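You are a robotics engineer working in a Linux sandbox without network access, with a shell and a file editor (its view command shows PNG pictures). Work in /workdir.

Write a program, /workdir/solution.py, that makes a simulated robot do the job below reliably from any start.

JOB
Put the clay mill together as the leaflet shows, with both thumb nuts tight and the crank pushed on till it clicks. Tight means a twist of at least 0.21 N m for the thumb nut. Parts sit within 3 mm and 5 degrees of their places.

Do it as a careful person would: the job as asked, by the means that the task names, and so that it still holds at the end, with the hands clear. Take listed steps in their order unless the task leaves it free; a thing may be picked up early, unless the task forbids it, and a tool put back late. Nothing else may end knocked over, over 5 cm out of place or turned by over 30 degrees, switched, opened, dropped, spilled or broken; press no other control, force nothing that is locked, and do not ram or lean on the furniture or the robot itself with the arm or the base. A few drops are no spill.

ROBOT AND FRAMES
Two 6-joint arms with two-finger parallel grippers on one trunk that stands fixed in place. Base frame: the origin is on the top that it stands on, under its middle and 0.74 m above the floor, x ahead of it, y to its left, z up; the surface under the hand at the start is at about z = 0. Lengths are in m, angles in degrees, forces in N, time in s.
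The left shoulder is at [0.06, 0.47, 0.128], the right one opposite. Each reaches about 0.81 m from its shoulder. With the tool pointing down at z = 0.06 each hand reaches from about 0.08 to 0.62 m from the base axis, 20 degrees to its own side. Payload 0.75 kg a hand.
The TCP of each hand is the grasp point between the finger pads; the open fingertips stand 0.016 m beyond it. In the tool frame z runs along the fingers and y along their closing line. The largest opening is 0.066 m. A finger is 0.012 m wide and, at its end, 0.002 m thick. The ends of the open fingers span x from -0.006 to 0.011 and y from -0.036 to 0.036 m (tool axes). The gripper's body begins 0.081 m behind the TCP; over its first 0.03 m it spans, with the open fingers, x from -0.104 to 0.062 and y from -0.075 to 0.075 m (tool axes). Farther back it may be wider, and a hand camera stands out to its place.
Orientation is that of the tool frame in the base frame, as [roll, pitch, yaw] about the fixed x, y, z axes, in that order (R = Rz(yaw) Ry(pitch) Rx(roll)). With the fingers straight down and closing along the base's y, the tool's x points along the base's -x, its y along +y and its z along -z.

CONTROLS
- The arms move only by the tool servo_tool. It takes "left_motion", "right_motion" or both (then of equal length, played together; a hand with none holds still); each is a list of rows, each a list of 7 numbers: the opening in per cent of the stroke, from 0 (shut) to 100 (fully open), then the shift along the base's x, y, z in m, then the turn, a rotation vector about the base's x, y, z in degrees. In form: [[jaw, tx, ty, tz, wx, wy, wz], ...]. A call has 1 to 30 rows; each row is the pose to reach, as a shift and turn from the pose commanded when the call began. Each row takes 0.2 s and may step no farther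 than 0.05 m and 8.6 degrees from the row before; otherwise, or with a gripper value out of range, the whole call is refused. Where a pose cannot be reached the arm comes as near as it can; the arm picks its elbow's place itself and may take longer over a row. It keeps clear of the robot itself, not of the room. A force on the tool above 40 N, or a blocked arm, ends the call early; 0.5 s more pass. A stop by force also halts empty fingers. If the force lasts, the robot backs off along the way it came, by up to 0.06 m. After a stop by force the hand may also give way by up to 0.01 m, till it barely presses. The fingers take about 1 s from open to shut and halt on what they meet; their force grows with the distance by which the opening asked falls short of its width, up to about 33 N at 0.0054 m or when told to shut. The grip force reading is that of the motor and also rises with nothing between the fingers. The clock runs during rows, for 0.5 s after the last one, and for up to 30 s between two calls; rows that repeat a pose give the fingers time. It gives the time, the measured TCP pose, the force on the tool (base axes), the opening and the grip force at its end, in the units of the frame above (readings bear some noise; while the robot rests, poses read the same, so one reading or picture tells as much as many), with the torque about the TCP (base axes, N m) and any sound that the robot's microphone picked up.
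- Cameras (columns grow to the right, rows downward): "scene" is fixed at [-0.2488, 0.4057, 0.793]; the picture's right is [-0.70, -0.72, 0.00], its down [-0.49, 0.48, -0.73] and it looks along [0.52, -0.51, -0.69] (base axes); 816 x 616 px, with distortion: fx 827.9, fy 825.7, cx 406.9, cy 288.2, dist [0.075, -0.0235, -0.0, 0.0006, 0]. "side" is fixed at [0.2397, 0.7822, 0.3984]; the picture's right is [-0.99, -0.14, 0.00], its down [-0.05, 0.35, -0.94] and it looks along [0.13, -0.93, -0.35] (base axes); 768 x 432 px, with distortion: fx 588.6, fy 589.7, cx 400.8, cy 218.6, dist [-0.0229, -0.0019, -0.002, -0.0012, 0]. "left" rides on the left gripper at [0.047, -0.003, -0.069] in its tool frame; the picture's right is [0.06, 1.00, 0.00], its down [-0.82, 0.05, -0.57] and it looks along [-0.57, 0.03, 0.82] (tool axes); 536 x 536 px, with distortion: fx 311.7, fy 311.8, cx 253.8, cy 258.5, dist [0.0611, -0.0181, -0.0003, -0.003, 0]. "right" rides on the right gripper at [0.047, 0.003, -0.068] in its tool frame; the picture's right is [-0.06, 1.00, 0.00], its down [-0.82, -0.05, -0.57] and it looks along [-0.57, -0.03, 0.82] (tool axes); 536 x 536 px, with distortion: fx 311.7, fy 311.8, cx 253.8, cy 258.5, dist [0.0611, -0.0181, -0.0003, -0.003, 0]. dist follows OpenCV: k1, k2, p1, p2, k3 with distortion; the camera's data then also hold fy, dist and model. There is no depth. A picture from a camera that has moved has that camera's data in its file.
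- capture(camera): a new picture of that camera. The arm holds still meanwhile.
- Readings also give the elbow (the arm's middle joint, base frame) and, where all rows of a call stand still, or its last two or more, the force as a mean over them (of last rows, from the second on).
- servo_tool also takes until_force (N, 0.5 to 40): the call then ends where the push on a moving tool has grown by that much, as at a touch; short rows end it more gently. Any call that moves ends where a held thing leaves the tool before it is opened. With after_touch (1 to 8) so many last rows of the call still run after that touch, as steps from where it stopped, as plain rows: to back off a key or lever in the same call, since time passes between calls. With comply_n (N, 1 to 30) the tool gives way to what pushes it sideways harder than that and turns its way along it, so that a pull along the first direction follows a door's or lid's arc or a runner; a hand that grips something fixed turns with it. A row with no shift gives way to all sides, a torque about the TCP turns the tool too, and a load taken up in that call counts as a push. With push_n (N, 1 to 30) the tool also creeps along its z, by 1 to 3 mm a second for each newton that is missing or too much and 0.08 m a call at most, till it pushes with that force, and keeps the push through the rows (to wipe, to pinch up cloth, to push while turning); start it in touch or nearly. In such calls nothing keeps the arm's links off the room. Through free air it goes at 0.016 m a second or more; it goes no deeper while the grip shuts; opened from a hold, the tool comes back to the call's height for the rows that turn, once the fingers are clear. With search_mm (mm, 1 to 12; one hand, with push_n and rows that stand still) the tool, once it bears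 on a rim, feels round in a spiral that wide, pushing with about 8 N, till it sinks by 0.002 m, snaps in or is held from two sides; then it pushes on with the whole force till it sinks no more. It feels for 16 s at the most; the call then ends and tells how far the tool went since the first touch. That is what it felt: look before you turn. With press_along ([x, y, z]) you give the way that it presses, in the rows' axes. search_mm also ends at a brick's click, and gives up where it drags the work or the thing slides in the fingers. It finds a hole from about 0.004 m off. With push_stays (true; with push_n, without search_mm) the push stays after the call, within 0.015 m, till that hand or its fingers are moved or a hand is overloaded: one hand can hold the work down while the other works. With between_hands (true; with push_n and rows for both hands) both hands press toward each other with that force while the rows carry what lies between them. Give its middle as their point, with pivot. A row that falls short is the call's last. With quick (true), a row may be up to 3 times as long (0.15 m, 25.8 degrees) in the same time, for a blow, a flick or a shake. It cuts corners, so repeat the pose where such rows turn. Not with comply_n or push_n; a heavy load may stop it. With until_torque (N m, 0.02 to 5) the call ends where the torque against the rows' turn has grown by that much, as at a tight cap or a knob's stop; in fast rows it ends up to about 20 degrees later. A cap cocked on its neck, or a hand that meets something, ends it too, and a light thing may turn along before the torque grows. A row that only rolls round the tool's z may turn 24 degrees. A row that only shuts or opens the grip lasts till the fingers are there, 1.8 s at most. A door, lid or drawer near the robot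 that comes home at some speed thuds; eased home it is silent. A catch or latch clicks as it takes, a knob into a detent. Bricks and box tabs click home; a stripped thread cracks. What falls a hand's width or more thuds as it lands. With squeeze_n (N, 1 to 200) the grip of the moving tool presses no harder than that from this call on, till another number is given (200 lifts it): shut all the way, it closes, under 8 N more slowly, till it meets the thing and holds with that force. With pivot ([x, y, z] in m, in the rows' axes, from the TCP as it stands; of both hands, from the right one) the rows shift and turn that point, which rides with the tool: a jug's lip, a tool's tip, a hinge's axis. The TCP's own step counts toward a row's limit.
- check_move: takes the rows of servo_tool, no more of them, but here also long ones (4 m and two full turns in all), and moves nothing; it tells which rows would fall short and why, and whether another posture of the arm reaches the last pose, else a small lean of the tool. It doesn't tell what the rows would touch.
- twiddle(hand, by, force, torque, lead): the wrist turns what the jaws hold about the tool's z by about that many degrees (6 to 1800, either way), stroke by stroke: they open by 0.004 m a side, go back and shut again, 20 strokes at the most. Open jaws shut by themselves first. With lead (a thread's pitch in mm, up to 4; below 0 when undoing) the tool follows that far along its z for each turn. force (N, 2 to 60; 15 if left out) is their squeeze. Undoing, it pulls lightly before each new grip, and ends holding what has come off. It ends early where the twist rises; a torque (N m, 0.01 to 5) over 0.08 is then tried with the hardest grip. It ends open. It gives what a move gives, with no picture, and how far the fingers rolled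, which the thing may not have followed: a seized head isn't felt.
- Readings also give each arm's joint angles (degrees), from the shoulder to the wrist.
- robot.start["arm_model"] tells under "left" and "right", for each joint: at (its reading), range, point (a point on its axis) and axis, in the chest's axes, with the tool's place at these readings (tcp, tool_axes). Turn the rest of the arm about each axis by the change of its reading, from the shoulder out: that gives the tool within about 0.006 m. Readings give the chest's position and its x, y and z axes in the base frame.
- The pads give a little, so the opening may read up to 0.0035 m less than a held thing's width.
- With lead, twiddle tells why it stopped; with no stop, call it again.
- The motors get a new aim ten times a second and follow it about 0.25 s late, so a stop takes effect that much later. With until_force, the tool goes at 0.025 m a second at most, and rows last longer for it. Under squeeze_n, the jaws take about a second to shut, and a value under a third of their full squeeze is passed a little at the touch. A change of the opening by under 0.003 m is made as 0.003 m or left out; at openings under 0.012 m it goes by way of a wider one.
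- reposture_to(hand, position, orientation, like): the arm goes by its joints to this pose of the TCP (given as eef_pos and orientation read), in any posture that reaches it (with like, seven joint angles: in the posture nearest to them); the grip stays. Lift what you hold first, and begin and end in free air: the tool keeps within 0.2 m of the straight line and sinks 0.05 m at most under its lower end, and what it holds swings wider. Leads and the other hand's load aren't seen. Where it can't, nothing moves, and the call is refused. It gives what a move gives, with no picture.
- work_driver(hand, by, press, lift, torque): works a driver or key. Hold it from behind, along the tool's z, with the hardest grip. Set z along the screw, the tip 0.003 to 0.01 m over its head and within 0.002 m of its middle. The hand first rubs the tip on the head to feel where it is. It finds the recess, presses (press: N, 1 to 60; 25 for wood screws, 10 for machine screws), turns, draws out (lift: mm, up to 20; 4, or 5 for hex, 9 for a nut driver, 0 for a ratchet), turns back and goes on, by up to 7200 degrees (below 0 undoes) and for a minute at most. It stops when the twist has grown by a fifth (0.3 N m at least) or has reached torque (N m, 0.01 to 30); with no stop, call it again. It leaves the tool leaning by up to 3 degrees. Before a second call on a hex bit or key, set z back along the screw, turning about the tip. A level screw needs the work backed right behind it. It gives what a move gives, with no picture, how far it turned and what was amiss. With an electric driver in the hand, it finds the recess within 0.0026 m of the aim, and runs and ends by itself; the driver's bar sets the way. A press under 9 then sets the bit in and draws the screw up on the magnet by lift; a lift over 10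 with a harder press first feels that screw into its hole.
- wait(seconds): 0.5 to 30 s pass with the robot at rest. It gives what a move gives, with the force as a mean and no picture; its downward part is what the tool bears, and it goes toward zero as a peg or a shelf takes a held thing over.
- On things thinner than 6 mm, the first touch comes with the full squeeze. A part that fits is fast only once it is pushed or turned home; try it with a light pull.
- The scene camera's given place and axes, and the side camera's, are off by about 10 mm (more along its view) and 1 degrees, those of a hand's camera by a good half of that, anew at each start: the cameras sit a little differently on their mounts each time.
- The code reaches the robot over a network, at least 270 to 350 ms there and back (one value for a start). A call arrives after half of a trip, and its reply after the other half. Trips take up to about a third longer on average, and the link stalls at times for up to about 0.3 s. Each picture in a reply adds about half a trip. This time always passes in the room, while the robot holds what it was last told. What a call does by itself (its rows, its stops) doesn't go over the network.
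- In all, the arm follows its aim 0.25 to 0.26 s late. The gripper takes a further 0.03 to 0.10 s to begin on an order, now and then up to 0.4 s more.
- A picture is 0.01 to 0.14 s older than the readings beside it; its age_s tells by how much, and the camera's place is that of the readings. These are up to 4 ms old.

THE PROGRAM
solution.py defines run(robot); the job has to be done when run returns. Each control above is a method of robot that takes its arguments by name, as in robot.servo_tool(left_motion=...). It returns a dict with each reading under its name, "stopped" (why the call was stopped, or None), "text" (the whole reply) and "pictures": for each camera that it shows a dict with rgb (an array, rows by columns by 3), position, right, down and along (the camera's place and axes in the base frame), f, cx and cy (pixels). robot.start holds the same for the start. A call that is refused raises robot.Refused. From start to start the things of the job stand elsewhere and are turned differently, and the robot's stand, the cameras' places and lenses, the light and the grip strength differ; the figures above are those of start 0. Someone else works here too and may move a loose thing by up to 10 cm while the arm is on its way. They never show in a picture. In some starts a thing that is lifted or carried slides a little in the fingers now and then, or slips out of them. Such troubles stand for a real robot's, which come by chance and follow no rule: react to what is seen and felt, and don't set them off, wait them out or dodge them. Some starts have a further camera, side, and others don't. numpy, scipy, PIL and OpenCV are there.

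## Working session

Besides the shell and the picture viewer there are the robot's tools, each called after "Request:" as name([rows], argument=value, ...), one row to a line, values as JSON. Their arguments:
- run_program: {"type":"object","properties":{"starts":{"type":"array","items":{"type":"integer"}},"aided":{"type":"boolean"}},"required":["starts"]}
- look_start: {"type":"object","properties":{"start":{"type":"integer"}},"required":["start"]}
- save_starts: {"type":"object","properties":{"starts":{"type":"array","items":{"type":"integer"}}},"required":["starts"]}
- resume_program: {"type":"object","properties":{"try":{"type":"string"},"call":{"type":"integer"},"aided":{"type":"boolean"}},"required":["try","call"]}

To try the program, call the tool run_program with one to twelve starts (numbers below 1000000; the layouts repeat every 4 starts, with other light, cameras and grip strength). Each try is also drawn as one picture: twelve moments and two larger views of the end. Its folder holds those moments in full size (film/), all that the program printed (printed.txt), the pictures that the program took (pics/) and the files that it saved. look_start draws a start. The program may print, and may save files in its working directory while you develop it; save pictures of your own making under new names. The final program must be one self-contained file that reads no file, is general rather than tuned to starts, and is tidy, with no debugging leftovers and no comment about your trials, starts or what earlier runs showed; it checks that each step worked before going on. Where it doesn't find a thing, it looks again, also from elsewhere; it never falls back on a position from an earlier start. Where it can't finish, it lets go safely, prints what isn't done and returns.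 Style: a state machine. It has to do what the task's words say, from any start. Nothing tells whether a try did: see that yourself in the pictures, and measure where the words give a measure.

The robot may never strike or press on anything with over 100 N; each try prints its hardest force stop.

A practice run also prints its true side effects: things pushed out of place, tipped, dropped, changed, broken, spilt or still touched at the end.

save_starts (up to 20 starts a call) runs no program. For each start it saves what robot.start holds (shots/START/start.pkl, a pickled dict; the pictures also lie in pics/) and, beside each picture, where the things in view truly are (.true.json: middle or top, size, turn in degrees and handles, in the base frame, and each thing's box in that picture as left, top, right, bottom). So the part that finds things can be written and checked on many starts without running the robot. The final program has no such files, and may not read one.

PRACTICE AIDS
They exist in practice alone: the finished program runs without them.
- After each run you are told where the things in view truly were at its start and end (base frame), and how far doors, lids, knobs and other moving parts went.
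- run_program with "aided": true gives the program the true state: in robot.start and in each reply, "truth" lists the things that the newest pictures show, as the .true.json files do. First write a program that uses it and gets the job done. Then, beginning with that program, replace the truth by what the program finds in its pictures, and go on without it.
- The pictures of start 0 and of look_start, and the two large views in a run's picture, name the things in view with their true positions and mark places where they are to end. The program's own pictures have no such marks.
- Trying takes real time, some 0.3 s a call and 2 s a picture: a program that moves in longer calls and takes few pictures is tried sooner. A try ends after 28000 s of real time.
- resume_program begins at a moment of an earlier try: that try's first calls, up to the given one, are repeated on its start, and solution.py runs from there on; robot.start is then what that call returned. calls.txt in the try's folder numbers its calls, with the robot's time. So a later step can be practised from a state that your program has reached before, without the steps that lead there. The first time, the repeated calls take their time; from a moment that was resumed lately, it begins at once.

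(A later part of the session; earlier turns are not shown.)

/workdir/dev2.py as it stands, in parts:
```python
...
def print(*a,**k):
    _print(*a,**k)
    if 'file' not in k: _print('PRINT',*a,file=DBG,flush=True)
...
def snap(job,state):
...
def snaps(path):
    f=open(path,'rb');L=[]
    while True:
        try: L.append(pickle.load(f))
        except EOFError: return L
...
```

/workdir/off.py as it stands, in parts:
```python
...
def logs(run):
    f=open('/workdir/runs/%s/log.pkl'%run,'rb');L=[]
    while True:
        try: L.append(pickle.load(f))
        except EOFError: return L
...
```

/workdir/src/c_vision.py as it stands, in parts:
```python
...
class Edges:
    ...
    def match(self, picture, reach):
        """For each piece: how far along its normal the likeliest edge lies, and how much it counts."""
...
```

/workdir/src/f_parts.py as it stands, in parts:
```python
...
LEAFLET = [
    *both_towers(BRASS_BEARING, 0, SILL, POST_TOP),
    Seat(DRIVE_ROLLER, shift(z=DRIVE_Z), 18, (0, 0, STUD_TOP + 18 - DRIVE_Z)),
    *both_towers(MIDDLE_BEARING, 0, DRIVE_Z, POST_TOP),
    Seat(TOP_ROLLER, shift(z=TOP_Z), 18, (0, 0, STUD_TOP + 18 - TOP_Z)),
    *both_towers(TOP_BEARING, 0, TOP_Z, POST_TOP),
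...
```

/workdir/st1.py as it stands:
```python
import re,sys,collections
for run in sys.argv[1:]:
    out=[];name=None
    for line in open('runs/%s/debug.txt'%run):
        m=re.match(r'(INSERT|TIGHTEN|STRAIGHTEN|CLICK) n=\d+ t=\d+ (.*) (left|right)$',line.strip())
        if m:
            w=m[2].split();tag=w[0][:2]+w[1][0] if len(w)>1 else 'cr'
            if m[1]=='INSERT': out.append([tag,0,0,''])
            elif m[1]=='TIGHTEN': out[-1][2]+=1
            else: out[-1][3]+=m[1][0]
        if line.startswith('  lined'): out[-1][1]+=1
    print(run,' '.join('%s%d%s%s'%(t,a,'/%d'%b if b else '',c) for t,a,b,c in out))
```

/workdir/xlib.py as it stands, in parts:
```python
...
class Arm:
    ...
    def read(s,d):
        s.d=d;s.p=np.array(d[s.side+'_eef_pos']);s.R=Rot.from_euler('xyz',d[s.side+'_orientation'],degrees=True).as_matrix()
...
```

```bash
cd /workdir && python st1.py $(ls runs | grep '^021_') $(ls runs | grep '^017_'); cat off.py lib.py; cat src/b_models.py
```

```text
021_start111 brb1 brb1 drr1 mib1 mib1 tor1 tob1 tob1 brb1 brb1 thn1/6 thn1/6 feg6
021_start125 brb1 brb1 drr1 mib1 mib1 tor1 tob1 tob1 brb1 brb6 brb3 thn1/6 thn1/6 feg6 feg1 cr1C
021_start134 brb1 brb1 drr2 mib1 mib1 tor1 tob1 tob1 brb1 brb1 thn1/6 thn1/6 feg1 cr1C
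021_start20 brb1 brb1 drr1 mib1 mib1 tor1 tob1 tob1 brb1 brb1 thn1/6 thn1/6 feg1 cr1C
021_start21 brb1 brb1 drr1 mib1 mib1 tor1 tob1 tob1 brb1 brb1 thn1/6 thn1/6 feg1 cr1C
021_start26 brb1 brb1 drr1 mib1 mib1 tor1 tob1 tob1 brb1 brb1 thn1/6 thn2/6 feg6 feg6 cr1C
021_start28 brb1 brb1 drr2 mib1 mib1
021_start29 brb1 brb1 drr1 mib1 mib1 tor1 tob1 tob1 brb1 brb1 thn2/6 thn1/6 feg1 cr1C
021_start30 brb1 brb1 drr1 mib1 mib1 tor1 tob1 tob1 brb1 brb1 thn1/6 thn1/6 feg5 cr1C
021_start31 brb1 brb1 drr1 mib1 mib1 tor6 tob1 tob1 brb1 brb1 thn1/6 thn1/6 feg1 cr1C
021_start32 brb1 brb1 drr1 mib1 mib1 tor1 tob1 tob1 brb1 brb2 thn1/6 thn1/6 feg3 cr1C
021_start33 brb1 brb1 drr1 mib1 mib1 tor1 tob1 tob1 brb1 brb1 thn1/6 thn1/6 feg1 cr1C
017_start20 brb1 brb1
017_start21 brb1 brb1 drr1 mib1 mib1 tor1 tob1 tob1 brb1 brb1 thn1/6 thn1/6 feg6 feg5 feg1 cr6 cr3
017_start22 brb1 brb1 drr2 mib1 mib1 tor1 tob1 tob1 brb1 brb1 thn1/6 thn1/6 feg6 feg2 cr1C
017_start23 brb1 brb1 drr1 mib1 mib1 tor1 tob1 tob1 brb1 brb1 thn1/6 thn1/6 feg2 cr3C
017_start24 brb1 brb1 drr2 mib1 mib1 tor1 tob1 tob1 brb1 brb1 thn1/6 thn1/6 feg3 cr1C
017_start25 brb1 brb1 drr1 mib1 mib1 tor1 tob1 tob1 brb1 brb2 thn1/6 thn1/6 feg6 feg6 feg6 feg1 cr2C
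017_start26 brb1 brb1 drr1 mib1 mib1 tor1 tob1 tob1 brb1 brb1 thn1/6 thn1/6 feg6 feg2
017_start27 brb1 brb1 drr1 mib2 mib1 tor1 tob1 tob1 brb1 brb1 thn1/6 thn2/6 feg1 cr1C
from lib import *
import os
src=open('/workdir/dev2.py').read()
exec(src[src.index('def restore'):src.index('def hook')])
def logs(run):
    f=open('/workdir/runs/%s/log.pkl'%run,'rb');L=[]
    while True:
        try: L.append(pickle.load(f))
        except EOFError: return L
class Rb: pass
def job_at(run,n,state=None):
    "job restored at the last snapshot up to call n; hands as read at call n"
    L=logs(run);st=pickle.load(open('/workdir/shots/0/start.pkl','rb'));r=Rb();r.start=st;J=Job(r)
    S=snaps('/workdir/runs/%s/snap.pkl'%run);n0=S[0]['n'] if L[0][2].get('time',0)>0 else 0
    d=[d for d in S if d['n']<=n and (state is None or d['state']==state)][-1];restore(J,d)
    last=[l[2] for l in L[:n-n0+1] if 'left_eef_pos' in l[2]][-1]
    for h in J.hands: h.note(last)
    J.L=L;J.run_=run;J.n0=n0
    return J
def pic_at(run,name,state=None):
    L=logs(run);S=snaps('/workdir/runs/%s/snap.pkl'%run);n0=S[0]['n'] if L[0][2].get('time',0)>0 else 0
    n=[i for i,l in enumerate(L) if l[3] and l[3].startswith(str(name).zfill(3))][0]+n0;J=job_at(run,max(n-1,S[0]['n']),state);fn=L[n-n0][3];h=[h for h in J.hands if h.side in fn][0]
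    h.note([l[2] for l in L[:n-n0+1] if 'left_eef_pos' in l[2]][-1])
    shot=load_shot('/workdir/runs/%s/pics/%s'%(run,fn));h.read=camera_of(shot)@inverse(h.told)
    return J,h,h.picture(shot,h.read,h.opening)
import glob,json,pickle,time,sys,os
for f in sorted(glob.glob('/workdir/src/[a-h]_*.py')): exec(compile(open(f).read(),f,'exec'))
np.set_printoptions(precision=2,suppress=True,linewidth=200)
def load_shot(path):
    c=json.load(open(path+'.json'));c['rgb']=cv2.imread(path+'.png')[...,::-1].copy();return c
def load_run(run):
    L=pickle.load(open(run+'/log.pkl','rb'));st=dict(L[0][2]);st['pictures']={s:load_shot(run+'/pics/000_'+s) for s in ('left','right')}
    out=[];last=st
    for name,kw,d,fn in L[1:]:
        if 'left_eef_pos' in d: last=d
        if fn: s=fn[4:];out.append((s,load_shot(run+'/pics/'+fn),last[s+'_gripper_width']*1000,fn,last))
    return st,out
def overlay(pic,items,k=1.5,blockers=()):
    im=cv2.resize(pic.rgb[...,::-1].clip(0,255).astype(np.uint8),None,fx=k,fy=k,interpolation=cv2.INTER_CUBIC)
    for sh,T in items:
        e=Edges(pic,sh,T,blockers)
        for p,c in zip(e.pixels,e.outer):
            cv2.circle(im,(int((p[0]*k+(k-1)/2)*16),int((p[1]*k+(k-1)/2)*16)),12,(0,255,255) if c else (255,0,255),-1,cv2.LINE_AA,4)
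    return cv2.rotate(im,cv2.ROTATE_180)
def grid(ims,cols,out='/workdir/v/a.png'):
    ims=list(ims)
    while len(ims)%cols: ims.append(ims[0]*0)
    cv2.imwrite(out,np.vstack([np.hstack(ims[i:i+cols]) for i in range(0,len(ims),cols)]))
SH={'brass bearing':bearing_shape('brass',22,False,True),'middle bearing':bearing_shape('white',38,True,True),'top bearing':bearing_shape('orange',32,True,False),'bridge bar':bar_shape(),'thumb nut':nut_shape(),'drive roller':roller_shape('steel',True),'top roller':roller_shape('white',False),'feed guide':guide_shape(),'crank':crank_shape()}
def true_pose(t):
    n=t['name'];c=np.array(t['centre'])*1000;y=t['yaw']
    if 'roller' in n or n=='crank':
        if n=='top roller': y=wrapped(y,180)
        R=spin(z=y)
    else: R=spin(z=y+90)
    return shift(*c)@R@shift(*-SH[n].middle)
def truths(run):
    L=pickle.load(open(run+'/log.pkl','rb'));out=[]
    for l in L:
        for t in l[2].get('truth',[]):
            if t['name'] in SH and not any(n==t['name'] and length(T[:2,3]-true_pose(t)[:2,3])<5 for n,T in out): out.append((t['name'],true_pose(t)))
    return out
def pictures008(run):
    E,M,F,wood,told=pickle.load(open('/workdir/t1.pkl','rb'))[run];st,shots=load_run(run);K={s:Kinematics(st,s) for s in ('left','right')}
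    for i,s in enumerate(K): K[s].errors=E[i];K[s].mount=M[i]
    for x in shots:
        s=x[0];T=K[s].true(camera_of(x[1])@inverse(told[s]));p=Picture(x[1],wood[s],T@K[s].mount,fingers_at(T,x[2]));p.name=x[3];p.frame=F
        yield p


# ---------------------------------------------------------------------------
# The mill's parts and the hand. In the frame's axes x leads from the feed side
# through the rollers, y along them away from the crank, z up from the table.
# ---------------------------------------------------------------------------

PLATE = np.array([64.7, 94.9, 12.1])
TOWER_Y, POST_X, POST_TOP, SILL = 82.0, 22.0, 142.9, 50.0
STUD_TOP, PIN_TOP = 164.0, 153.6
PEG_X, PEG_Y, PEG_TOP, PEG_PIN_TOP = -47.0, 42.0, 84.3, 93.1
DRIVE_Z, TOP_Z, SHAFT_END = 72.0, 110.0, -119.0
FINGERTIP = np.array([3.5, 0.0, 16.0])
WIDEST = 65.9


def frame_shape():
    shape = Shape()
    shape.box(PLATE * (-1, -1, 0), PLATE, "teal", 2.5)
    for side in (1, -1):
        y = side * TOWER_Y
        shape.block((-30.9, y - 7.8, 12), (30.9, y + 7.8, SILL), "teal", 1.0)
        for end, top in ((-1, STUD_TOP), (1, PIN_TOP)):
            x = end * POST_X
            shape.arc(shift(end * 52, y, 14.6), 4.5, "steel", 1)
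            shape.box((x - 8.9, y - 7.8, SILL), (x + 8.9, y + 7.8, POST_TOP), "teal", 1.0, foot=False)
            shape.rod(shift(x, y), 3.9, POST_TOP, top, "steel", (False, True), 1.0)
            for face in (1, -1):
                corner = (x + end * 8.9, y + face * 7.8)
                shape.edge((*corner, 12), (*corner, SILL), (end, 0, 0), (0, face, 0), "teal", 1.0)
        for face in (1, -1):
            shape.edge((-13, y + face * 7.8, SILL), (13, y + face * 7.8, SILL), (0, 0, 1), (0, face, 0), "teal", 1.0)
        shape.rod(shift(PEG_X, side * PEG_Y), 8.8, 12, PEG_TOP, "teal", (False, True), 0.7)
        shape.rod(shift(PEG_X, side * PEG_Y), 3.0, PEG_TOP, PEG_PIN_TOP, "steel", (False, True), 0.6)
    return shape.finish()


def bearing_shape(paint, height, groove_below, groove_above):
    """An H seen from above: a web between the posts and four flanges beside them."""
    shape = Shape()
    long, wide, web, slot, groove = 17.9, 13.5, 12.6, 8.5, 5.3
    faces = ((0, -1, groove * groove_below), (height, 1, groove * groove_above))
    shape.block((-web, -wide, faces[0][2]), (web, wide, height - faces[1][2]), paint)
    for end in (1, -1):
        shape.block((end * groove if groove_below or groove_above else 0, -wide, 0), (end * web, wide, height), paint)
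        for z, up, radius in faces:
            shape.edge((end * web, -slot, z), (end * web, slot, z), (0, 0, up), (end, 0, 0), paint)
            if radius:
                shape.edge((end * radius, -wide, z), (end * radius, wide, z), (0, 0, up), (-end, 0, 0), paint)
            elif end > 0:
                shape.block((-web, -wide, z), (web, wide, z - up * 8), paint)
        for side in (1, -1):
            x, outer, inner = end * long, side * wide, side * slot
            shape.block((end * 11, inner, 0), (x, outer, height), paint)
            shape.edge((x, outer, 0), (x, outer, height), (end, 0, 0), (0, side, 0), paint)
            shape.edge((x, inner, 0), (x, inner, height), (end, 0, 0), (0, -side, 0), paint)
            for z, up, radius in faces:
                shape.edge((end * radius, outer, z), (x, outer, z), (0, 0, up), (0, side, 0), paint)
                shape.edge((x, inner, z), (x, outer, z), (0, 0, up), (end, 0, 0), paint)
                shape.edge((end * web, inner, z), (x, inner, z), (0, 0, up), (0, -side, 0), paint)
    for side in (1, -1):
        for (z, up, radius), span in zip(faces, ((180, 360), (0, 180))):
            if radius:
                shape.arc(shift(0, side * wide, z) @ ALONG_Y, radius, paint, side, span, hollow=True)
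    return shape.finish()


def bar_shape():
    shape = Shape()
    shape.box((-34, -11, 0), (34, 11, 12), "steel", 0.3)
    for end in (1, -1):
        for z, cap in ((0, -1), (12, 1)):
            shape.arc(shift(end * POST_X, 0, z), 4.2, "steel", cap, hollow=True)
    return shape.finish()


def nut_shape():
    shape = Shape()
    shape.rod(HERE, 14, 0, 14, "black", rounding=1.0)
    for z, cap in ((0, -1), (14, 1)):
        shape.arc(shift(z=z), 4.2, "black", cap, hollow=True)
    return shape.finish()


def roller_shape(paint, driven):
    shape = Shape()
    shape.rod(ALONG_Y, 18, -67, 67, paint, rounding=1.2)
    shape.rod(ALONG_Y, 4.9, 67, 96.8, "steel", (False, True), 0.6)
    shape.rod(ALONG_Y, 4.9, -104 if driven else -96.8, -67, "steel", (True, False), 0.6)
    if driven:
        shape.rod(ALONG_Y, 3.7, SHAFT_END, -104, "steel", (True, False), 0.8)
    return shape.finish()


def guide_shape():
    """Its thin edges mirror the table, so it shows as a sheet: its upper face."""
    shape = Shape()
    shape.hull([(x * half, y, z) for x in (1, -1) for y in (60, -60) for half, z in ((21, 0), (26.6, 3))], "steel")
    for side in (1, -1):
        shape.box((-26.8, side * 60, 0), (26.8, side * 63, 18), "steel", foot=False)
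        shape.arc(shift(0, side * PEG_Y, 3), 3.5, "steel", 1, hollow=True)
        shape.edge((side * 26.6, -60, 3), (side * 26.6, 60, 3), (0, 0, 1), (0.3 * side, 0, -1), "steel")
    return shape.finish()


def crank_shape():
    """The origin is the mouth of the hub's hole; the arm leads along x, the handle along -y."""
    shape = Shape()
    shape.rod(ALONG_Y, 10, -16, 0, "black", (False, True), 0.5)
    shape.arc(ALONG_Y, 4.0, "black", 1, hollow=True)
    shape.rod(shift(46) @ ALONG_Y, 9.7, -62.3, -24, "red", (True, False), 5.0)
    shape.block((0, -24, -9.8), (46, -16, 9.8), "red", 1.0)
    for x, span in ((0, (90, 270)), (46, (-90, 90))):
        shape.rod(shift(x) @ ALONG_Y, 9.8, -24, -16, "red", (False, False), 1.0)
        for y, face in ((-24, -1), (-16, 1)):
            shape.arc(shift(x, y) @ ALONG_Y, 9.8, "red", face, span, rounding=1.0)
    for y, face in ((-24, -1), (-16, 1)):
        for up in (1, -1):
            shape.edge((0, y, up * 9.8), (46, y, up * 9.8), (0, face, 0), (0, 0, up), "red", 1.0)
    return shape.finish()


def finger_shape(side):
    """One finger of the shut hand, in tool axes."""
    shape = Shape()
    far_tip, near_tip = np.array([-1.7, 0, 16.0]), np.array([8.65, 0, 16.0])
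    far_root, near_back = np.array([-23.6, side * 6.0, -44]), np.array([15.9, side * 15.7, -20])
    shape.edge(far_tip, near_tip, (0, -side, 0), (-0.5, 0, 1), "finger")
    shape.edge(far_tip + 0.05 * (far_root - far_tip), far_root, (0, -side, 0), (-1, side, 0), "finger")
    shape.edge(near_tip + 0.05 * (near_back - near_tip), near_back, (1, -side, 0), (-1, side, 0), "finger")
    blade = [(-15, 16, -20), (15.9, 3, -20), (18, 23, -36), (-26, 27, -50), (-26, 6.5, -50), (21, 6, -50), (21, 27, -50)]
    shape.hull([far_tip, near_tip, *(np.array(blade) * (1, side, 1))], "finger")
    shape.rod(shift(19.5, 0, -41.5) @ ALONG_Y, 10, *sorted((side * 5.5, side * 27)), "finger", (False, False))
    shape.block((-24, side * 6, -70), (22, side * 27, -50), "finger")
    shape.rows = [row for row in shape.rows if row[-1] != FLANK]
    return shape.finish()


def block_shape(low, high):
    shape = Shape()
    shape.block(low, high, "black")
    return shape.finish()


def skin(low, high, step):
    """Points all over a box's faces."""
    axes = [np.linspace(a, b, 2 + int(abs(b - a) / step)) for a, b in zip(low, high)]
    points = np.stack(np.meshgrid(*axes), -1).reshape(-1, 3)
    return points[((points == low) | (points == high)).any(1)]


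def finger_skin():
    sections = [(16, -1.7, 8.7, 0, 1.5), (-20, -15, 16, 3, 16), (-34, -20, 27, 5, 24), (-46, -27, 30, 6, 27), (-68, -22, 22, 6, 27)]
    table = np.array(sections[::-1], float)
    rings = []
    for z in np.linspace(16, -68, 22):
        x0, x1, y0, y1 = [np.interp(z, table[:, 0], table[:, k]) for k in range(1, 5)]
        rings += [(x, y, z) for x in np.linspace(x0, x1, 2 + int((x1 - x0) / 6)) for y in (y0, (y0 + y1) / 2, y1)]
    return np.array(rings)


FRAME = frame_shape()
FINGERS = {side: finger_shape(side) for side in (1, -1)}
FINGER_SKIN = finger_skin()
PALM_SKIN = np.vstack([skin((-21, -75, -92), (21, 75, -69), 7), skin((21, -8, -94), (62, 8, -73), 7),
                       skin((-104, -22, -150), (-50, 22, -104), 11), skin((-32, -30, -190), (32, 30, -92), 16)])


def hand_points(opening):
    """Points all over the hand, in tool axes."""
    finger = FINGER_SKIN + (0, opening / 2, 0)
    return np.vstack([finger, finger * (1, -1, 1), PALM_SKIN])


def fingers_at(tool, opening):
    return [(FINGERS[side], tool @ shift(y=side * opening / 2)) for side in FINGERS]
```

```bash
cd /workdir && cat > g1.py <<'E'
from off import *
run=sys.argv[1];name=sys.argv[2] if len(sys.argv)>2 else 'feed guide'
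L=logs(run);S=snaps('runs/%s/snap.pkl'%run)
idx=[i for i,s in enumerate(LEAFLET) if s.kind.name==name]
ns=[d['n'] for d in S if d['todo'] and d['todo'][0] in idx and d['state'] in('CARRY','INSERT','RELEASE','RECOVER')]
for i,l in enumerate(L):
    if l[3] and ns[0]-3<=i<=ns[-1]+2:
        for t in l[2].get('truth',[]):
            if t['name']==name: print(i,l[3],{k:v for k,v in t.items() if k not in('name','box','boxes')})
E
python g1.py 021_start111 | head -20; grep -A60 "INSERT.*feed guide" runs/021_start26/debug.txt | grep -v '^--' | cut -c1-150 | head -70
```

```text
991 1060_right {'centre': [0.409, -0.321, 0.062], 'size': [0.126, 0.054, 0.018], 'yaw': -89.0, 'tilt': 1, 'foot_top_z': [0.052, 0.072]}
997 1066_right {'centre': [0.218, -0.007, 0.122], 'size': [0.126, 0.054, 0.018], 'yaw': -90.0, 'tilt': 1, 'foot_top_z': [0.112, 0.131]}
999 1068_right {'centre': [0.215, -0.009, 0.108], 'size': [0.126, 0.054, 0.018], 'yaw': -89.0, 'tilt': 1, 'foot_top_z': [0.098, 0.117]}
1011 1080_right {'centre': [0.235, -0.01, 0.104], 'size': [0.126, 0.054, 0.018], 'yaw': -89.0, 'tilt': 2, 'foot_top_z': [0.093, 0.115]}
1024 1093_right {'centre': [0.234, -0.009, 0.103], 'size': [0.126, 0.054, 0.018], 'yaw': -88.0, 'tilt': 2, 'foot_top_z': [0.093, 0.114]}
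1034 1104_right {'centre': [0.235, -0.007, 0.103], 'size': [0.126, 0.054, 0.018], 'yaw': -88.0, 'tilt': 2, 'foot_top_z': [0.093, 0.113]}
1045 1115_right {'centre': [0.235, -0.009, 0.103], 'size': [0.126, 0.054, 0.018], 'yaw': -89.0, 'tilt': 2, 'foot_top_z': [0.093, 0.113]}
1055 1125_right {'centre': [0.234, -0.006, 0.104], 'size': [0.126, 0.054, 0.018], 'yaw': -88.0, 'tilt': 2, 'foot_top_z': [0.093, 0.114]}
INSERT n=1160 t=3023 feed guide right
  hold 1233_right 0.89 0.27 open 2.1 [-1.69  0.31  0.29  0.39 -0.43 -0.24]
  sight 0.85 0.19 frame [-0.13  0.86 -0.06 -0.01 -0.01 -0.04] off [-21.66  -1.02  17.68   0.05  -0.26   0.1 ]
  lined [0. 0.] [ 0.22 -0.54 11.28 -0.01  0.07 -0.26] [-0.6 -0.1  0.9]
  feed to 3.8 -> 3.01 n 1164 [ 0.05  0.47  3.01  0.09  0.19 -0.16] F [1.7 0.3 3.3]
  feed to 0.3 -> 2.55 n 1169 [ 0.59  0.63  2.55  0.07 -0.1   0.15] F [-1.   0.1  8.8]
  hold 1246_right 0.89 0.27 open 2.1 [-1.7   0.26  0.45  0.57 -0.43 -0.25]
  sight 0.83 0.1 frame [-0.31  0.91 -0.01 -0.   -0.01  0.02] off [-0.46 -0.78 14.65 -0.84  0.09 -0.12]
  lined [0. 0.] [ 0.   -0.15 15.8   0.55 -0.07 -0.21] [ 0.5  1.4 -1. ]
  feed to 3.8 -> 3.45 n 1181 [-0.11  0.6   3.45  0.83 -0.14  0.02] F [-1.2 -1.   6.8]
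  feed to 0.3 -> 3.26 n 1186 [ 0.3   0.55  3.26  0.63 -0.23  0.14] F [-1.7 -1.5  7.2]
  hold 1263_right 0.82 0.27 open 2.1 [-1.82  0.32  0.42  0.28 -0.42 -0.21]
  sight 0.89 0.1 frame [-0.65  0.82  0.06 -0.04 -0.02  0.07] off [-0.11 -0.84 17.51  0.66 -0.1   0.  ]
  lined [1. 0.] [ 1.45  0.43 14.26  0.32  0.18 -0.32] [1.6 2.4 0.6]
  feed to 3.8 -> 2.96 n 1196 [-0.22  0.56  2.96  0.69 -0.1  -0.05] F [-2.4 -1.8  3.6]
  feed to 0.3 -> 2.68 n 1201 [-0.27  0.88  2.68  0.57 -0.29  0.31] F [-3.5 -4.7  7. ]
  hold 1278_right 0.82 0.27 open 2.1 [-1.77  0.3   0.44  0.39 -0.36 -0.23]
  sight 0.82 0.09 frame [-0.26  0.62  0.02 -0.01 -0.01  0.03] off [-0.34 -0.88 12.86 -0.55  0.01 -0.03]
  lined [-1.  0.] [-1.03 -0.59 13.43  0.18 -0.07 -0.08] [ 0.6 -0.8 -0.1]
  feed to 3.8 -> 3.05 n 1212 [ 0.51  0.56  3.05  0.64 -0.46  0.02] F [-1.1  3.3  5.2]
  feed to 0.3 -> 2.89 n 1217 [ 0.82  1.03  2.89  0.63 -0.25  0.21] F [-1.3  1.8  7.8]
  hold 1294_right 0.83 0.27 open 2.1 [-1.83  0.28  0.42  0.49 -0.38 -0.17]
  sight 0.88 0.1 frame [-0.54  0.6   0.06 -0.02 -0.01  0.07] off [-1.48 -0.26 17.34  0.04 -0.25  0.17]
  lined [0. 1.] [ 0.07  1.17 15.69  0.1   0.01  0.06] [ 0.1 -0.2 -0.7]
  feed to 3.8 -> 2.84 n 1227 [-0.35 -0.07  2.84  0.21  0.04  0.11] F [-0.6 -1.1  1.1]
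  feed to 0.3 -> 2.68 n 1232 [ 0.01  0.19  2.68  0.19 -0.25  0.32] F [-1.5 -3.   7.9]
  hold 1310_right 0.84 0.27 open 2.1 [-1.83  0.24  0.62  0.54 -0.43 -0.23]
  sight 0.86 0.1 frame [-0.6   0.75  0.05 -0.03 -0.02  0.07] off [-0.19  0.12 16.26 -0.17 -0.1   0.23]
  lined [ 0. -1.] [-0.07 -1.58 13.41  0.14  0.07 -0.15] [ 0.  -0.4 -1.9]
  feed to 3.8 -> 3.8 n 1246 [-0.15  0.99  3.8   1.73 -0.26  0.03] F [0.1 3.6 6.4]
  feed to 0.3 -> 3.95 n 1251 [ 0.78  1.26  3.95  1.98 -0.66  0.26] F [-0.3  4.3 10.2]
PRINT Setback at feed guide, in INSERT: it doesn't go into its seat
RECOVER n=1254 t=3298 feed guide right
SET_DOWN n=1257 t=3304 feed guide right
  hold 1337_right 0.77 0.27 open 2.1 [-1.78  0.38  0.87  0.12 -0.09 -0.13]
  feed to -1.0 -> -1.63 n 1266 [-2.38  0.76 -1.63  0.17  0.37  0.27] F [-2.9 -0.9  1.1]
CHOOSE n=1270 t=3337 feed guide right
  chose 0.0s right [ 437. -339.    9.] ease 28.39 lean 23.0 yaw 30 w 3 spot []
APPROACH n=1271 t=3337 feed guide right
  again 1348_right GRASP [ 436.83 -339.55    9.  ] 29.45 score 0.75
GRASP n=1274 t=3342 feed guide right
  there 1351_right [ 436.72 -339.32    9.  ] 29.43 support 0.83
  hold 1358_right 0.81 0.28 open 2.1 [-0.11  0.54 -1.42 -0.03  0.07 -0.06]
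CARRY n=1284 t=3365 feed guide right
  hold 1365_right 0.83 0.28 open 2.1 [ 0.07  0.52 -1.46 -0.35 -0.07  0.12]
  sight 0.82 0.22 frame [-0.74  1.02 -0.04  0.02 -0.02 -0.11] off [-22.69  -2.98  33.01   0.51   0.12  -0.1 ]
INSERT n=1292 t=3386 feed guide right
  hold 1368_right 0.84 0.28 open 2.1 [ 0.1   0.56 -1.61 -0.38  0.02  0.07]
  sight 0.84 0.19 frame [-0.5   0.74 -0.04  0.02 -0.01 -0.08] off [-21.53  -1.41  22.67   0.4   -0.03   0.17]
  lined [0. 0.] [-0.38  0.16 11.83 -0.45  0.27  0.07] [-0.9 -2.5 -3. ]
  feed to 3.8 -> 4.12 n 1304 [-0.73  0.92  4.12 -0.44  0.17 -0.17] F [0.6 5.8 4. ]
  feed to 0.3 -> 3.87 n 1309 [-0.63  0.95  3.87 -0.17 -0.04 -0.03] F [0.1 8.9 9.8]
  hold 1387_right 0.87 0.27 open 2.1 [ 0.14  0.57 -1.52 -0.44  0.08  0.18]
  sight 0.86 0.1 frame [-0.56  0.96  0.06 -0.01 -0.01 -0.08] off [ 0.35 -1.55 15.52 -0.66  0.25 -0.4 ]
  lined [0. 0.] [-0.29 -0.24 11.62 -0.15 -0.08  0.09] [ 0.1  0.4 -1.4]
  feed to 3.8 -> 3.53 n 1317 [-0.01  0.02  3.53  0.31 -0.18  0.27] F [-0.3  1.6  1.6]
  feed to 0.3 -> 2.89 n 1322 [ 0.14  0.79  2.89  0.86 -0.5   0.43] F [-0.8  2.3  7.7]
  hold 1401_right 0.89 0.28 open 2.1 [ 0.17  0.57 -1.56 -0.5   0.15  0.16]
  sight 0.83 0.1 frame [-0.27  1.01  0.03 -0.   -0.01 -0.03] off [ 0.53  0.7  15.73  0.72 -0.34  0.2 ]
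  lined [1.7 0. ] [ 1.72 -0.21 12.43  0.17  0.18  0.19] [-1.  -3.1 -0.7]
  feed to 3.8 -> 12.36 n 1332 [ 0.03  1.07 12.36  0.25 -0.43  0.14] F [1.4 6.7 4.4]
  hold 1411_right 0.87 0.27 open 2.1 [ 0.1   0.51 -1.72 -0.29  0.2   0.11]
  sight 0.83 0.1 frame [-0.43  0.92  0.06  0.01 -0.01 -0.06] off [ 1.94  0.02 18.72 -0.3  -0.25  0.01]
  lined [-1.7  0. ] [-1.51 -0.32 10.53  0.07  0.32 -0.15] [ 0.8  2.9 -1.8]
  feed to 3.8 -> 3.42 n 1341 [ 0.26 -0.25  3.42  0.34  0.32  0.04] F [0.8 0.4 2.6]
  feed to 0.3 -> 2.86 n 1346 [1.31 0.75 2.86 0.8  0.1  0.15] F [0.1 1.1 4.9]
  hold 1424_right 0.86 0.28 open 2.1 [ 0.14  0.58 -1.64 -0.48  0.11  0.11]
  sight 0.86 0.1 frame [-0.45  1.01  0.03 -0.   -0.01 -0.03] off [-1.96 -1.06 13.78  0.44  0.21 -0.3 ]
  lined [0.  1.7] [ 0.09  1.43 13.9   0.06  0.14 -0.15] [-0.8 -4.2 -2. ]
  feed to 3.8 -> 4.53 n 1363 [-0.74 -1.06  4.53 -0.68  0.07 -0.18] F [-1.4  1.4  6.9]
```

```bash
cd /workdir && cat > g2.py <<'E'
from off import *
import re
# true guide pose (relative to its seat) against the estimate at each picture while it is held at the frame
for run in sys.argv[1:]:
    L=logs(run);dbg=open('runs/%s/debug.txt'%run).read().split('\n')
    fy=-110 if int(run.split('start')[1])%4==0 else -10
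    tr={l[3]:t for l in L if l[3] for t in l[2].get('truth',[]) if t['name']=='feed guide'}
    on=False;print(run)
    for i,x in enumerate(dbg):
        if re.match('[A-Z_]+ n=',x): on=x.startswith(('INSERT','VERIFY')) and 'feed guide' in x
        if on and x.startswith('  hold'):
            fn=x.split()[1];t=tr.get(fn)
            if t: print(' ',fn,'true',np.round(np.array(t['centre'])*1000-(233,fy,93.3),1),t['yaw'],t.get('tilt'),t['foot_top_z'],'| est',dbg[i+1].split('off')[1][:48],'| hold',x.split('open')[1][4:])
        if on and x.startswith('  feed'): print('      ',x[2:24])
        if on and x.startswith('  seat'): print('   ',x,tr.get(x.split()[1],{}).get('centre'))
E
python g2.py 021_start26 021_start111 021_start30 021_start125 021_start32 021_start20 021_start21| cut -c1-200
```

```text
021_start26
  1233_right true [-21.   -1.   14.7] -90.0 0 [0.099, 0.118] | est  [-21.66  -1.02  17.68   0.05  -0.26   0.1 ] | hold  [-1.69  0.31  0.29  0.39 -0.43 -0.24]
       feed to 3.8 -> 3.01 n 
       feed to 0.3 -> 2.55 n 
  1246_right true [ 0.  -1.  12.7] -90.0 1 [0.095, 0.116] | est  [-0.46 -0.78 14.65 -0.84  0.09 -0.12] | hold  [-1.7   0.26  0.45  0.57 -0.43 -0.25]
       feed to 3.8 -> 3.45 n 
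       feed to 0.3 -> 3.26 n 
  1263_right true [ 0.  -1.  15.7] -90.0 0 [0.099, 0.118] | est  [-0.11 -0.84 17.51  0.66 -0.1   0.  ] | hold  [-1.82  0.32  0.42  0.28 -0.42 -0.21]
       feed to 3.8 -> 2.96 n 
       feed to 0.3 -> 2.68 n 
  1278_right true [ 0.  -1.  10.7] -90.0 1 [0.094, 0.114] | est  [-0.34 -0.88 12.86 -0.55  0.01 -0.03] | hold  [-1.77  0.3   0.44  0.39 -0.36 -0.23]
       feed to 3.8 -> 3.05 n 
       feed to 0.3 -> 2.89 n 
  1294_right true [-2.   0.  14.7] -90.0 0 [0.099, 0.118] | est  [-1.48 -0.26 17.34  0.04 -0.25  0.17] | hold  [-1.83  0.28  0.42  0.49 -0.38 -0.17]
       feed to 3.8 -> 2.84 n 
       feed to 0.3 -> 2.68 n 
  1310_right true [-1.   0.  14.7] -90.0 0 [0.098, 0.117] | est  [-0.19  0.12 16.26 -0.17 -0.1   0.23] | hold  [-1.83  0.24  0.62  0.54 -0.43 -0.23]
       feed to 3.8 -> 3.8 n 1
       feed to 0.3 -> 3.95 n 
  1368_right true [-21.   -1.   18.7] -90.0 0 [0.103, 0.122] | est  [-21.53  -1.41  22.67   0.4   -0.03   0.17] | hold  [ 0.1   0.56 -1.61 -0.38  0.02  0.07]
       feed to 3.8 -> 4.12 n 
       feed to 0.3 -> 3.87 n 
  1387_right true [ 1.  -1.  12.7] -90.0 1 [0.096, 0.116] | est  [ 0.35 -1.55 15.52 -0.66  0.25 -0.4 ] | hold  [ 0.14  0.57 -1.52 -0.44  0.08  0.18]
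       feed to 3.8 -> 3.53 n 
       feed to 0.3 -> 2.89 n 
  1401_right true [ 2.   1.  12.7] -90.0 1 [0.096, 0.116] | est  [ 0.53  0.7  15.73  0.72 -0.34  0.2 ] | hold  [ 0.17  0.57 -1.56 -0.5   0.15  0.16]
       feed to 3.8 -> 12.36 n
  1411_right true [ 3.   0.  15.7] -90.0 1 [0.099, 0.119] | est  [ 1.94  0.02 18.72 -0.3  -0.25  0.01] | hold  [ 0.1   0.51 -1.72 -0.29  0.2   0.11]
       feed to 3.8 -> 3.42 n 
       feed to 0.3 -> 2.86 n 
  1424_right true [-1.  -1.  10.7] -90.0 0 [0.094, 0.113] | est  [-1.96 -1.06 13.78  0.44  0.21 -0.3 ] | hold  [ 0.14  0.58 -1.64 -0.48  0.11  0.11]
       feed to 3.8 -> 4.53 n 
       feed to 0.3 -> 4.43 n 
  1448_right true [ 1.   2.  13.7] -90.0 0 [0.097, 0.116] | est  [-0.35  1.97 16.41 -0.22  0.07 -0.36] | hold  [ 0.21  0.56 -1.58 -0.5   0.15  0.2 ]
       feed to 3.8 -> 3.54 n 
       feed to 0.3 -> 2.4 n 1
  1464_right true [0.  0.  0.7] -90.0 1 [0.085, 0.103] | est  [-0.66 -0.08  3.39  0.53 -0.53  0.5 ] | hold  [ 0.07  0.46 -2.48  0.38  0.16  0.05]
      seat 1469_right [ 0.38 -0.52  4.14 -0.03 -0.31  0.86] 0.83 0.52 [0.233, -0.01, 0.094]
      seat 1474_right [ 0.69 -0.81  1.64 -0.91  0.    0.9 ] 0.9 0.73 [0.233, -0.01, 0.094]
      seat 1477_right [-0.4  -0.56  0.2   0.32  1.03  0.43] 0.82 0.91 [0.233, -0.01, 0.094]
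021_start111
  1068_right true [-18.    1.   14.7] -89.0 1 [0.098, 0.117] | est  [-20.61  -1.02  17.6   -0.34   0.1    0.22] | hold  [-4.07 -2.29 -1.71  0.47  0.94  0.1 ]
       feed to 3.8 -> 13.7 n 
  1080_right true [ 2.   0.  10.7] -89.0 2 [0.093, 0.115] | est  [-0.67 -2.26 14.06  1.09 -0.56  0.35] | hold  [-4.67 -2.19 -2.19 -0.4   0.54  0.4 ]
       feed to 3.8 -> 13.47 n
  1093_right true [1.  1.  9.7] -88.0 2 [0.093, 0.114] | est  [-1.61 -1.45 13.59  0.19 -0.29  1.08] | hold  [-4.41 -2.14 -2.62 -0.38  0.5   0.32]
       feed to 3.8 -> 14.12 n
  1104_right true [2.  3.  9.7] -88.0 2 [0.093, 0.113] | est  [-1.94  1.21 14.01  0.   -0.14  1.08] | hold  [-4.13 -2.18 -2.99  0.04  0.5   0.38]
       feed to 3.8 -> 13.99 n
  1115_right true [2.  1.  9.7] -89.0 2 [0.093, 0.113] | est  [-1.28 -1.4  13.98 -0.29 -0.33  0.23] | hold  [-3.9  -2.14 -3.31 -0.02  0.4   0.23]
       feed to 3.8 -> 14.9 n 
  1125_right true [ 1.   4.  10.7] -88.0 2 [0.093, 0.114] | est  [-2.72  1.73 14.78  0.05 -0.08  1.25] | hold  [-3.61 -2.12 -3.69  0.18  0.34  0.21]
       feed to 3.8 -> 15.14 n
021_start30
  1273_right true [-22.    1.   14.7] -90.0 1 [0.098, 0.117] | est  [-22.22   0.78  17.08   0.09  -0.03   0.07] | hold  [-1.19  0.62  0.53  0.04 -0.46 -0.33]
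       feed to 3.8 -> 2.85 n 
       feed to 0.3 -> 2.68 n 
  1287_right true [ 0.   0.  14.7] -90.0 1 [0.098, 0.118] | est  [ 0.34  0.03 16.72 -0.45 -0.13  0.15] | hold  [-1.27  0.5   0.88  0.36 -0.52 -0.33]
       feed to 3.8 -> 3.47 n 
       feed to 0.3 -> 3.55 n 
  1308_right true [-1.   0.   9.7] -90.0 1 [0.093, 0.112] | est  [-0.83 -0.21 11.5  -0.32  0.16  0.01] | hold  [-1.51  0.41  1.2   0.79 -0.54 -0.11]
       feed to 3.8 -> 2.83 n 
       feed to 0.3 -> 2.67 n 
  1327_right true [ 2.  -2.  14.7] -90.0 1 [0.098, 0.118] | est  [ 2.61 -1.83 16.92 -0.22 -0.11  0.45] | hold  [-1.29  0.47  0.84  0.48 -0.59 -0.33]
       feed to 3.8 -> 3.37 n 
       feed to 0.3 -> 2.89 n 
  1343_right true [ 0.  -1.  13.7] -91.0 1 [0.097, 0.117] | est  [-0.17 -0.48 15.76 -0.16 -0.17 -0.29] | hold  [-1.33  0.48  0.71  0.37 -0.73 -0.31]
       feed to 3.8 -> 2.46 n 
       feed to 0.3 -> 1.89 n 
  1359_right true [0.  0.  0.7] -90.0 0 [0.085, 0.104] | est  [ 0.23  0.76  3.02  0.65 -0.13  0.6 ] | hold  [-1.32  0.67 -0.34 -0.79 -0.64 -0.33]
      seat 1364_right [-0.01  0.59  1.36  0.12 -0.69 -0.14] 0.74 0.65 [0.233, -0.01, 0.094]
021_start125
  1360_right true [-19.   -2.   16.7] -90.0 0 [0.101, 0.12] | est  [-19.54  -1.5   19.48   0.07   0.33  -0.29] | hold  [ 2.91  0.36  2.67  0.42  0.86 -0.04]
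       feed to 3.8 -> 2.82 n 
       feed to 0.3 -> 2.69 n 
  1378_right true [ 1.  -1.  13.7] -90.0 1 [0.097, 0.118] | est  [ 0.9  -1.09 16.59 -0.81  0.2  -0.34] | hold  [ 2.94  0.19  3.25  0.84  0.87 -0.13]
       feed to 3.8 -> 3.39 n 
       feed to 0.3 -> 3.07 n 
  1394_right true [ 0.  -1.  13.7] -90.0 0 [0.097, 0.116] | est  [-0.75 -0.69 15.77  0.06 -0.12  0.36] | hold  [ 2.93  0.18  3.27  1.04  0.97 -0.09]
       feed to 3.8 -> 2.87 n 
       feed to 0.3 -> 2.74 n 
  1412_right true [ 2.   0.  17.7] -89.0 0 [0.101, 0.12] | est  [ 1.47  0.14 19.78  0.25  0.11  0.56] | hold  [ 2.91  0.21  3.14  0.83  1.04 -0.08]
       feed to 3.8 -> 3.18 n 
       feed to 0.3 -> 3.04 n 
  1427_right true [ 0.  -1.  14.7] -90.0 1 [0.098, 0.117] | est  [ 0.16 -0.79 17.11 -0.28 -0.07 -0.17] | hold  [ 2.93  0.16  3.2   0.98  1.17 -0.08]
       feed to 3.8 -> 2.9 n 1
       feed to 0.3 -> 2.61 n 
  1444_right true [ 0.   0.  15.7] -90.0 0 [0.1, 0.118] | est  [-0.11 -0.01 17.79  0.1   0.1  -0.11] | hold  [2.76 0.29 2.85 0.61 1.16 0.01]
       feed to 3.8 -> 3.43 n 
       feed to 0.3 -> 3.32 n 
  1512_right true [-21.    0.   18.7] 90.0 1 [0.103, 0.122] | est  [-21.62  -0.17  20.81  -0.23   0.34  -0.06] | hold  [ 0.26  0.36 -0.36  0.55 -0.27  0.13]
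       feed to 3.8 -> 2.48 n 
       feed to 0.3 -> 2.21 n 
  1523_right true [0.  0.  1.7] 91.0 1 [0.085, 0.104] | est  [-0.15  0.62  3.07  0.69 -0.32  0.63] | hold  [ 0.31  0.46 -1.06 -0.21 -0.12  0.12]
      seat 1528_right [ 0.44 -0.6   0.62  0.23 -1.01  0.35] 0.78 0.72 [0.233, -0.01, 0.094]
021_start32
  1265_right true [-20.    0.   17.7] -90.0 1 [0.101, 0.12] | est  [-20.68  -0.95  19.52  -0.01   0.1   -0.04] | hold  [ 0.44 -0.11  0.45 -0.5  -0.71  0.48]
       feed to 3.8 -> 3.25 n 
       feed to 0.3 -> 2.88 n 
  1282_right true [ 0.   0.  12.7] -90.0 1 [0.096, 0.117] | est  [-0.27 -0.44 15.29 -0.53 -0.09  0.45] | hold  [ 0.44 -0.09  0.23 -0.6  -0.73  0.4 ]
       feed to 3.8 -> 3.14 n 
       feed to 0.3 -> 3.06 n 
  1298_right true [ 0.   0.  13.7] -90.0 1 [0.097, 0.117] | est  [-0.16 -0.82 15.26 -0.37 -0.27  0.06] | hold  [ 0.19 -0.05  0.72 -0.47 -1.13  0.52]
       feed to 3.8 -> 3.24 n 
       feed to 0.3 -> 1.66 n 
  1313_right true [0.  0.  0.7] -90.0 1 [0.085, 0.104] | est  [ 0.76  0.18  2.79  0.91 -0.01  1.06] | hold  [-0.09 -0.05 -0.43 -0.43 -0.92 -0.17]
      seat 1319_right [ 1.11  0.38  1.21  0.32 -0.41  0.33] 0.78 0.7 [0.233, -0.11, 0.094]
021_start20
  1357_right true [-21.    0.   17.7] -90.0 1 [0.101, 0.12] | est  [-20.94  -0.13  19.36  -0.39   1.13  -0.21] | hold  [-1.35 -0.04  0.4   0.2   0.04  0.29]
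       feed to 3.8 -> 2.99 n 
       feed to 0.3 -> 1.6 n 1
  1370_right true [0.  0.  0.7] -90.0 0 [0.085, 0.103] | est  [ 0.7   0.1   2.3  -0.    0.27  0.08] | hold  [-1.36  0.03  0.01  0.41  0.37  0.23]
      seat 1375_right [ 0.73  0.13  1.42 -0.09 -0.46 -0.1 ] 0.93 0.58 [0.233, -0.11, 0.094]
021_start21
  1540_right true [-22.    0.   18.7] -90.0 0 [0.102, 0.121] | est  [-21.31   0.59  20.05   0.27  -0.44   0.17] | hold  [-0.35  0.55 -0.81 -0.04 -0.78 -0.03]
       feed to 3.8 -> 3.2 n 1
       feed to 0.3 -> 1.67 n 
  1552_right true [0.  0.  0.7] -90.0 0 [0.085, 0.104] | est  [ 0.57  0.76  2.35  0.69 -0.27  0.21] | hold  [-0.48  0.59 -1.22 -0.8  -0.74  0.01]
      seat 1557_right [ 0.09 -0.46  1.27  0.29 -0.32 -0.39] 0.79 0.62 [0.233, -0.011, 0.094]
```

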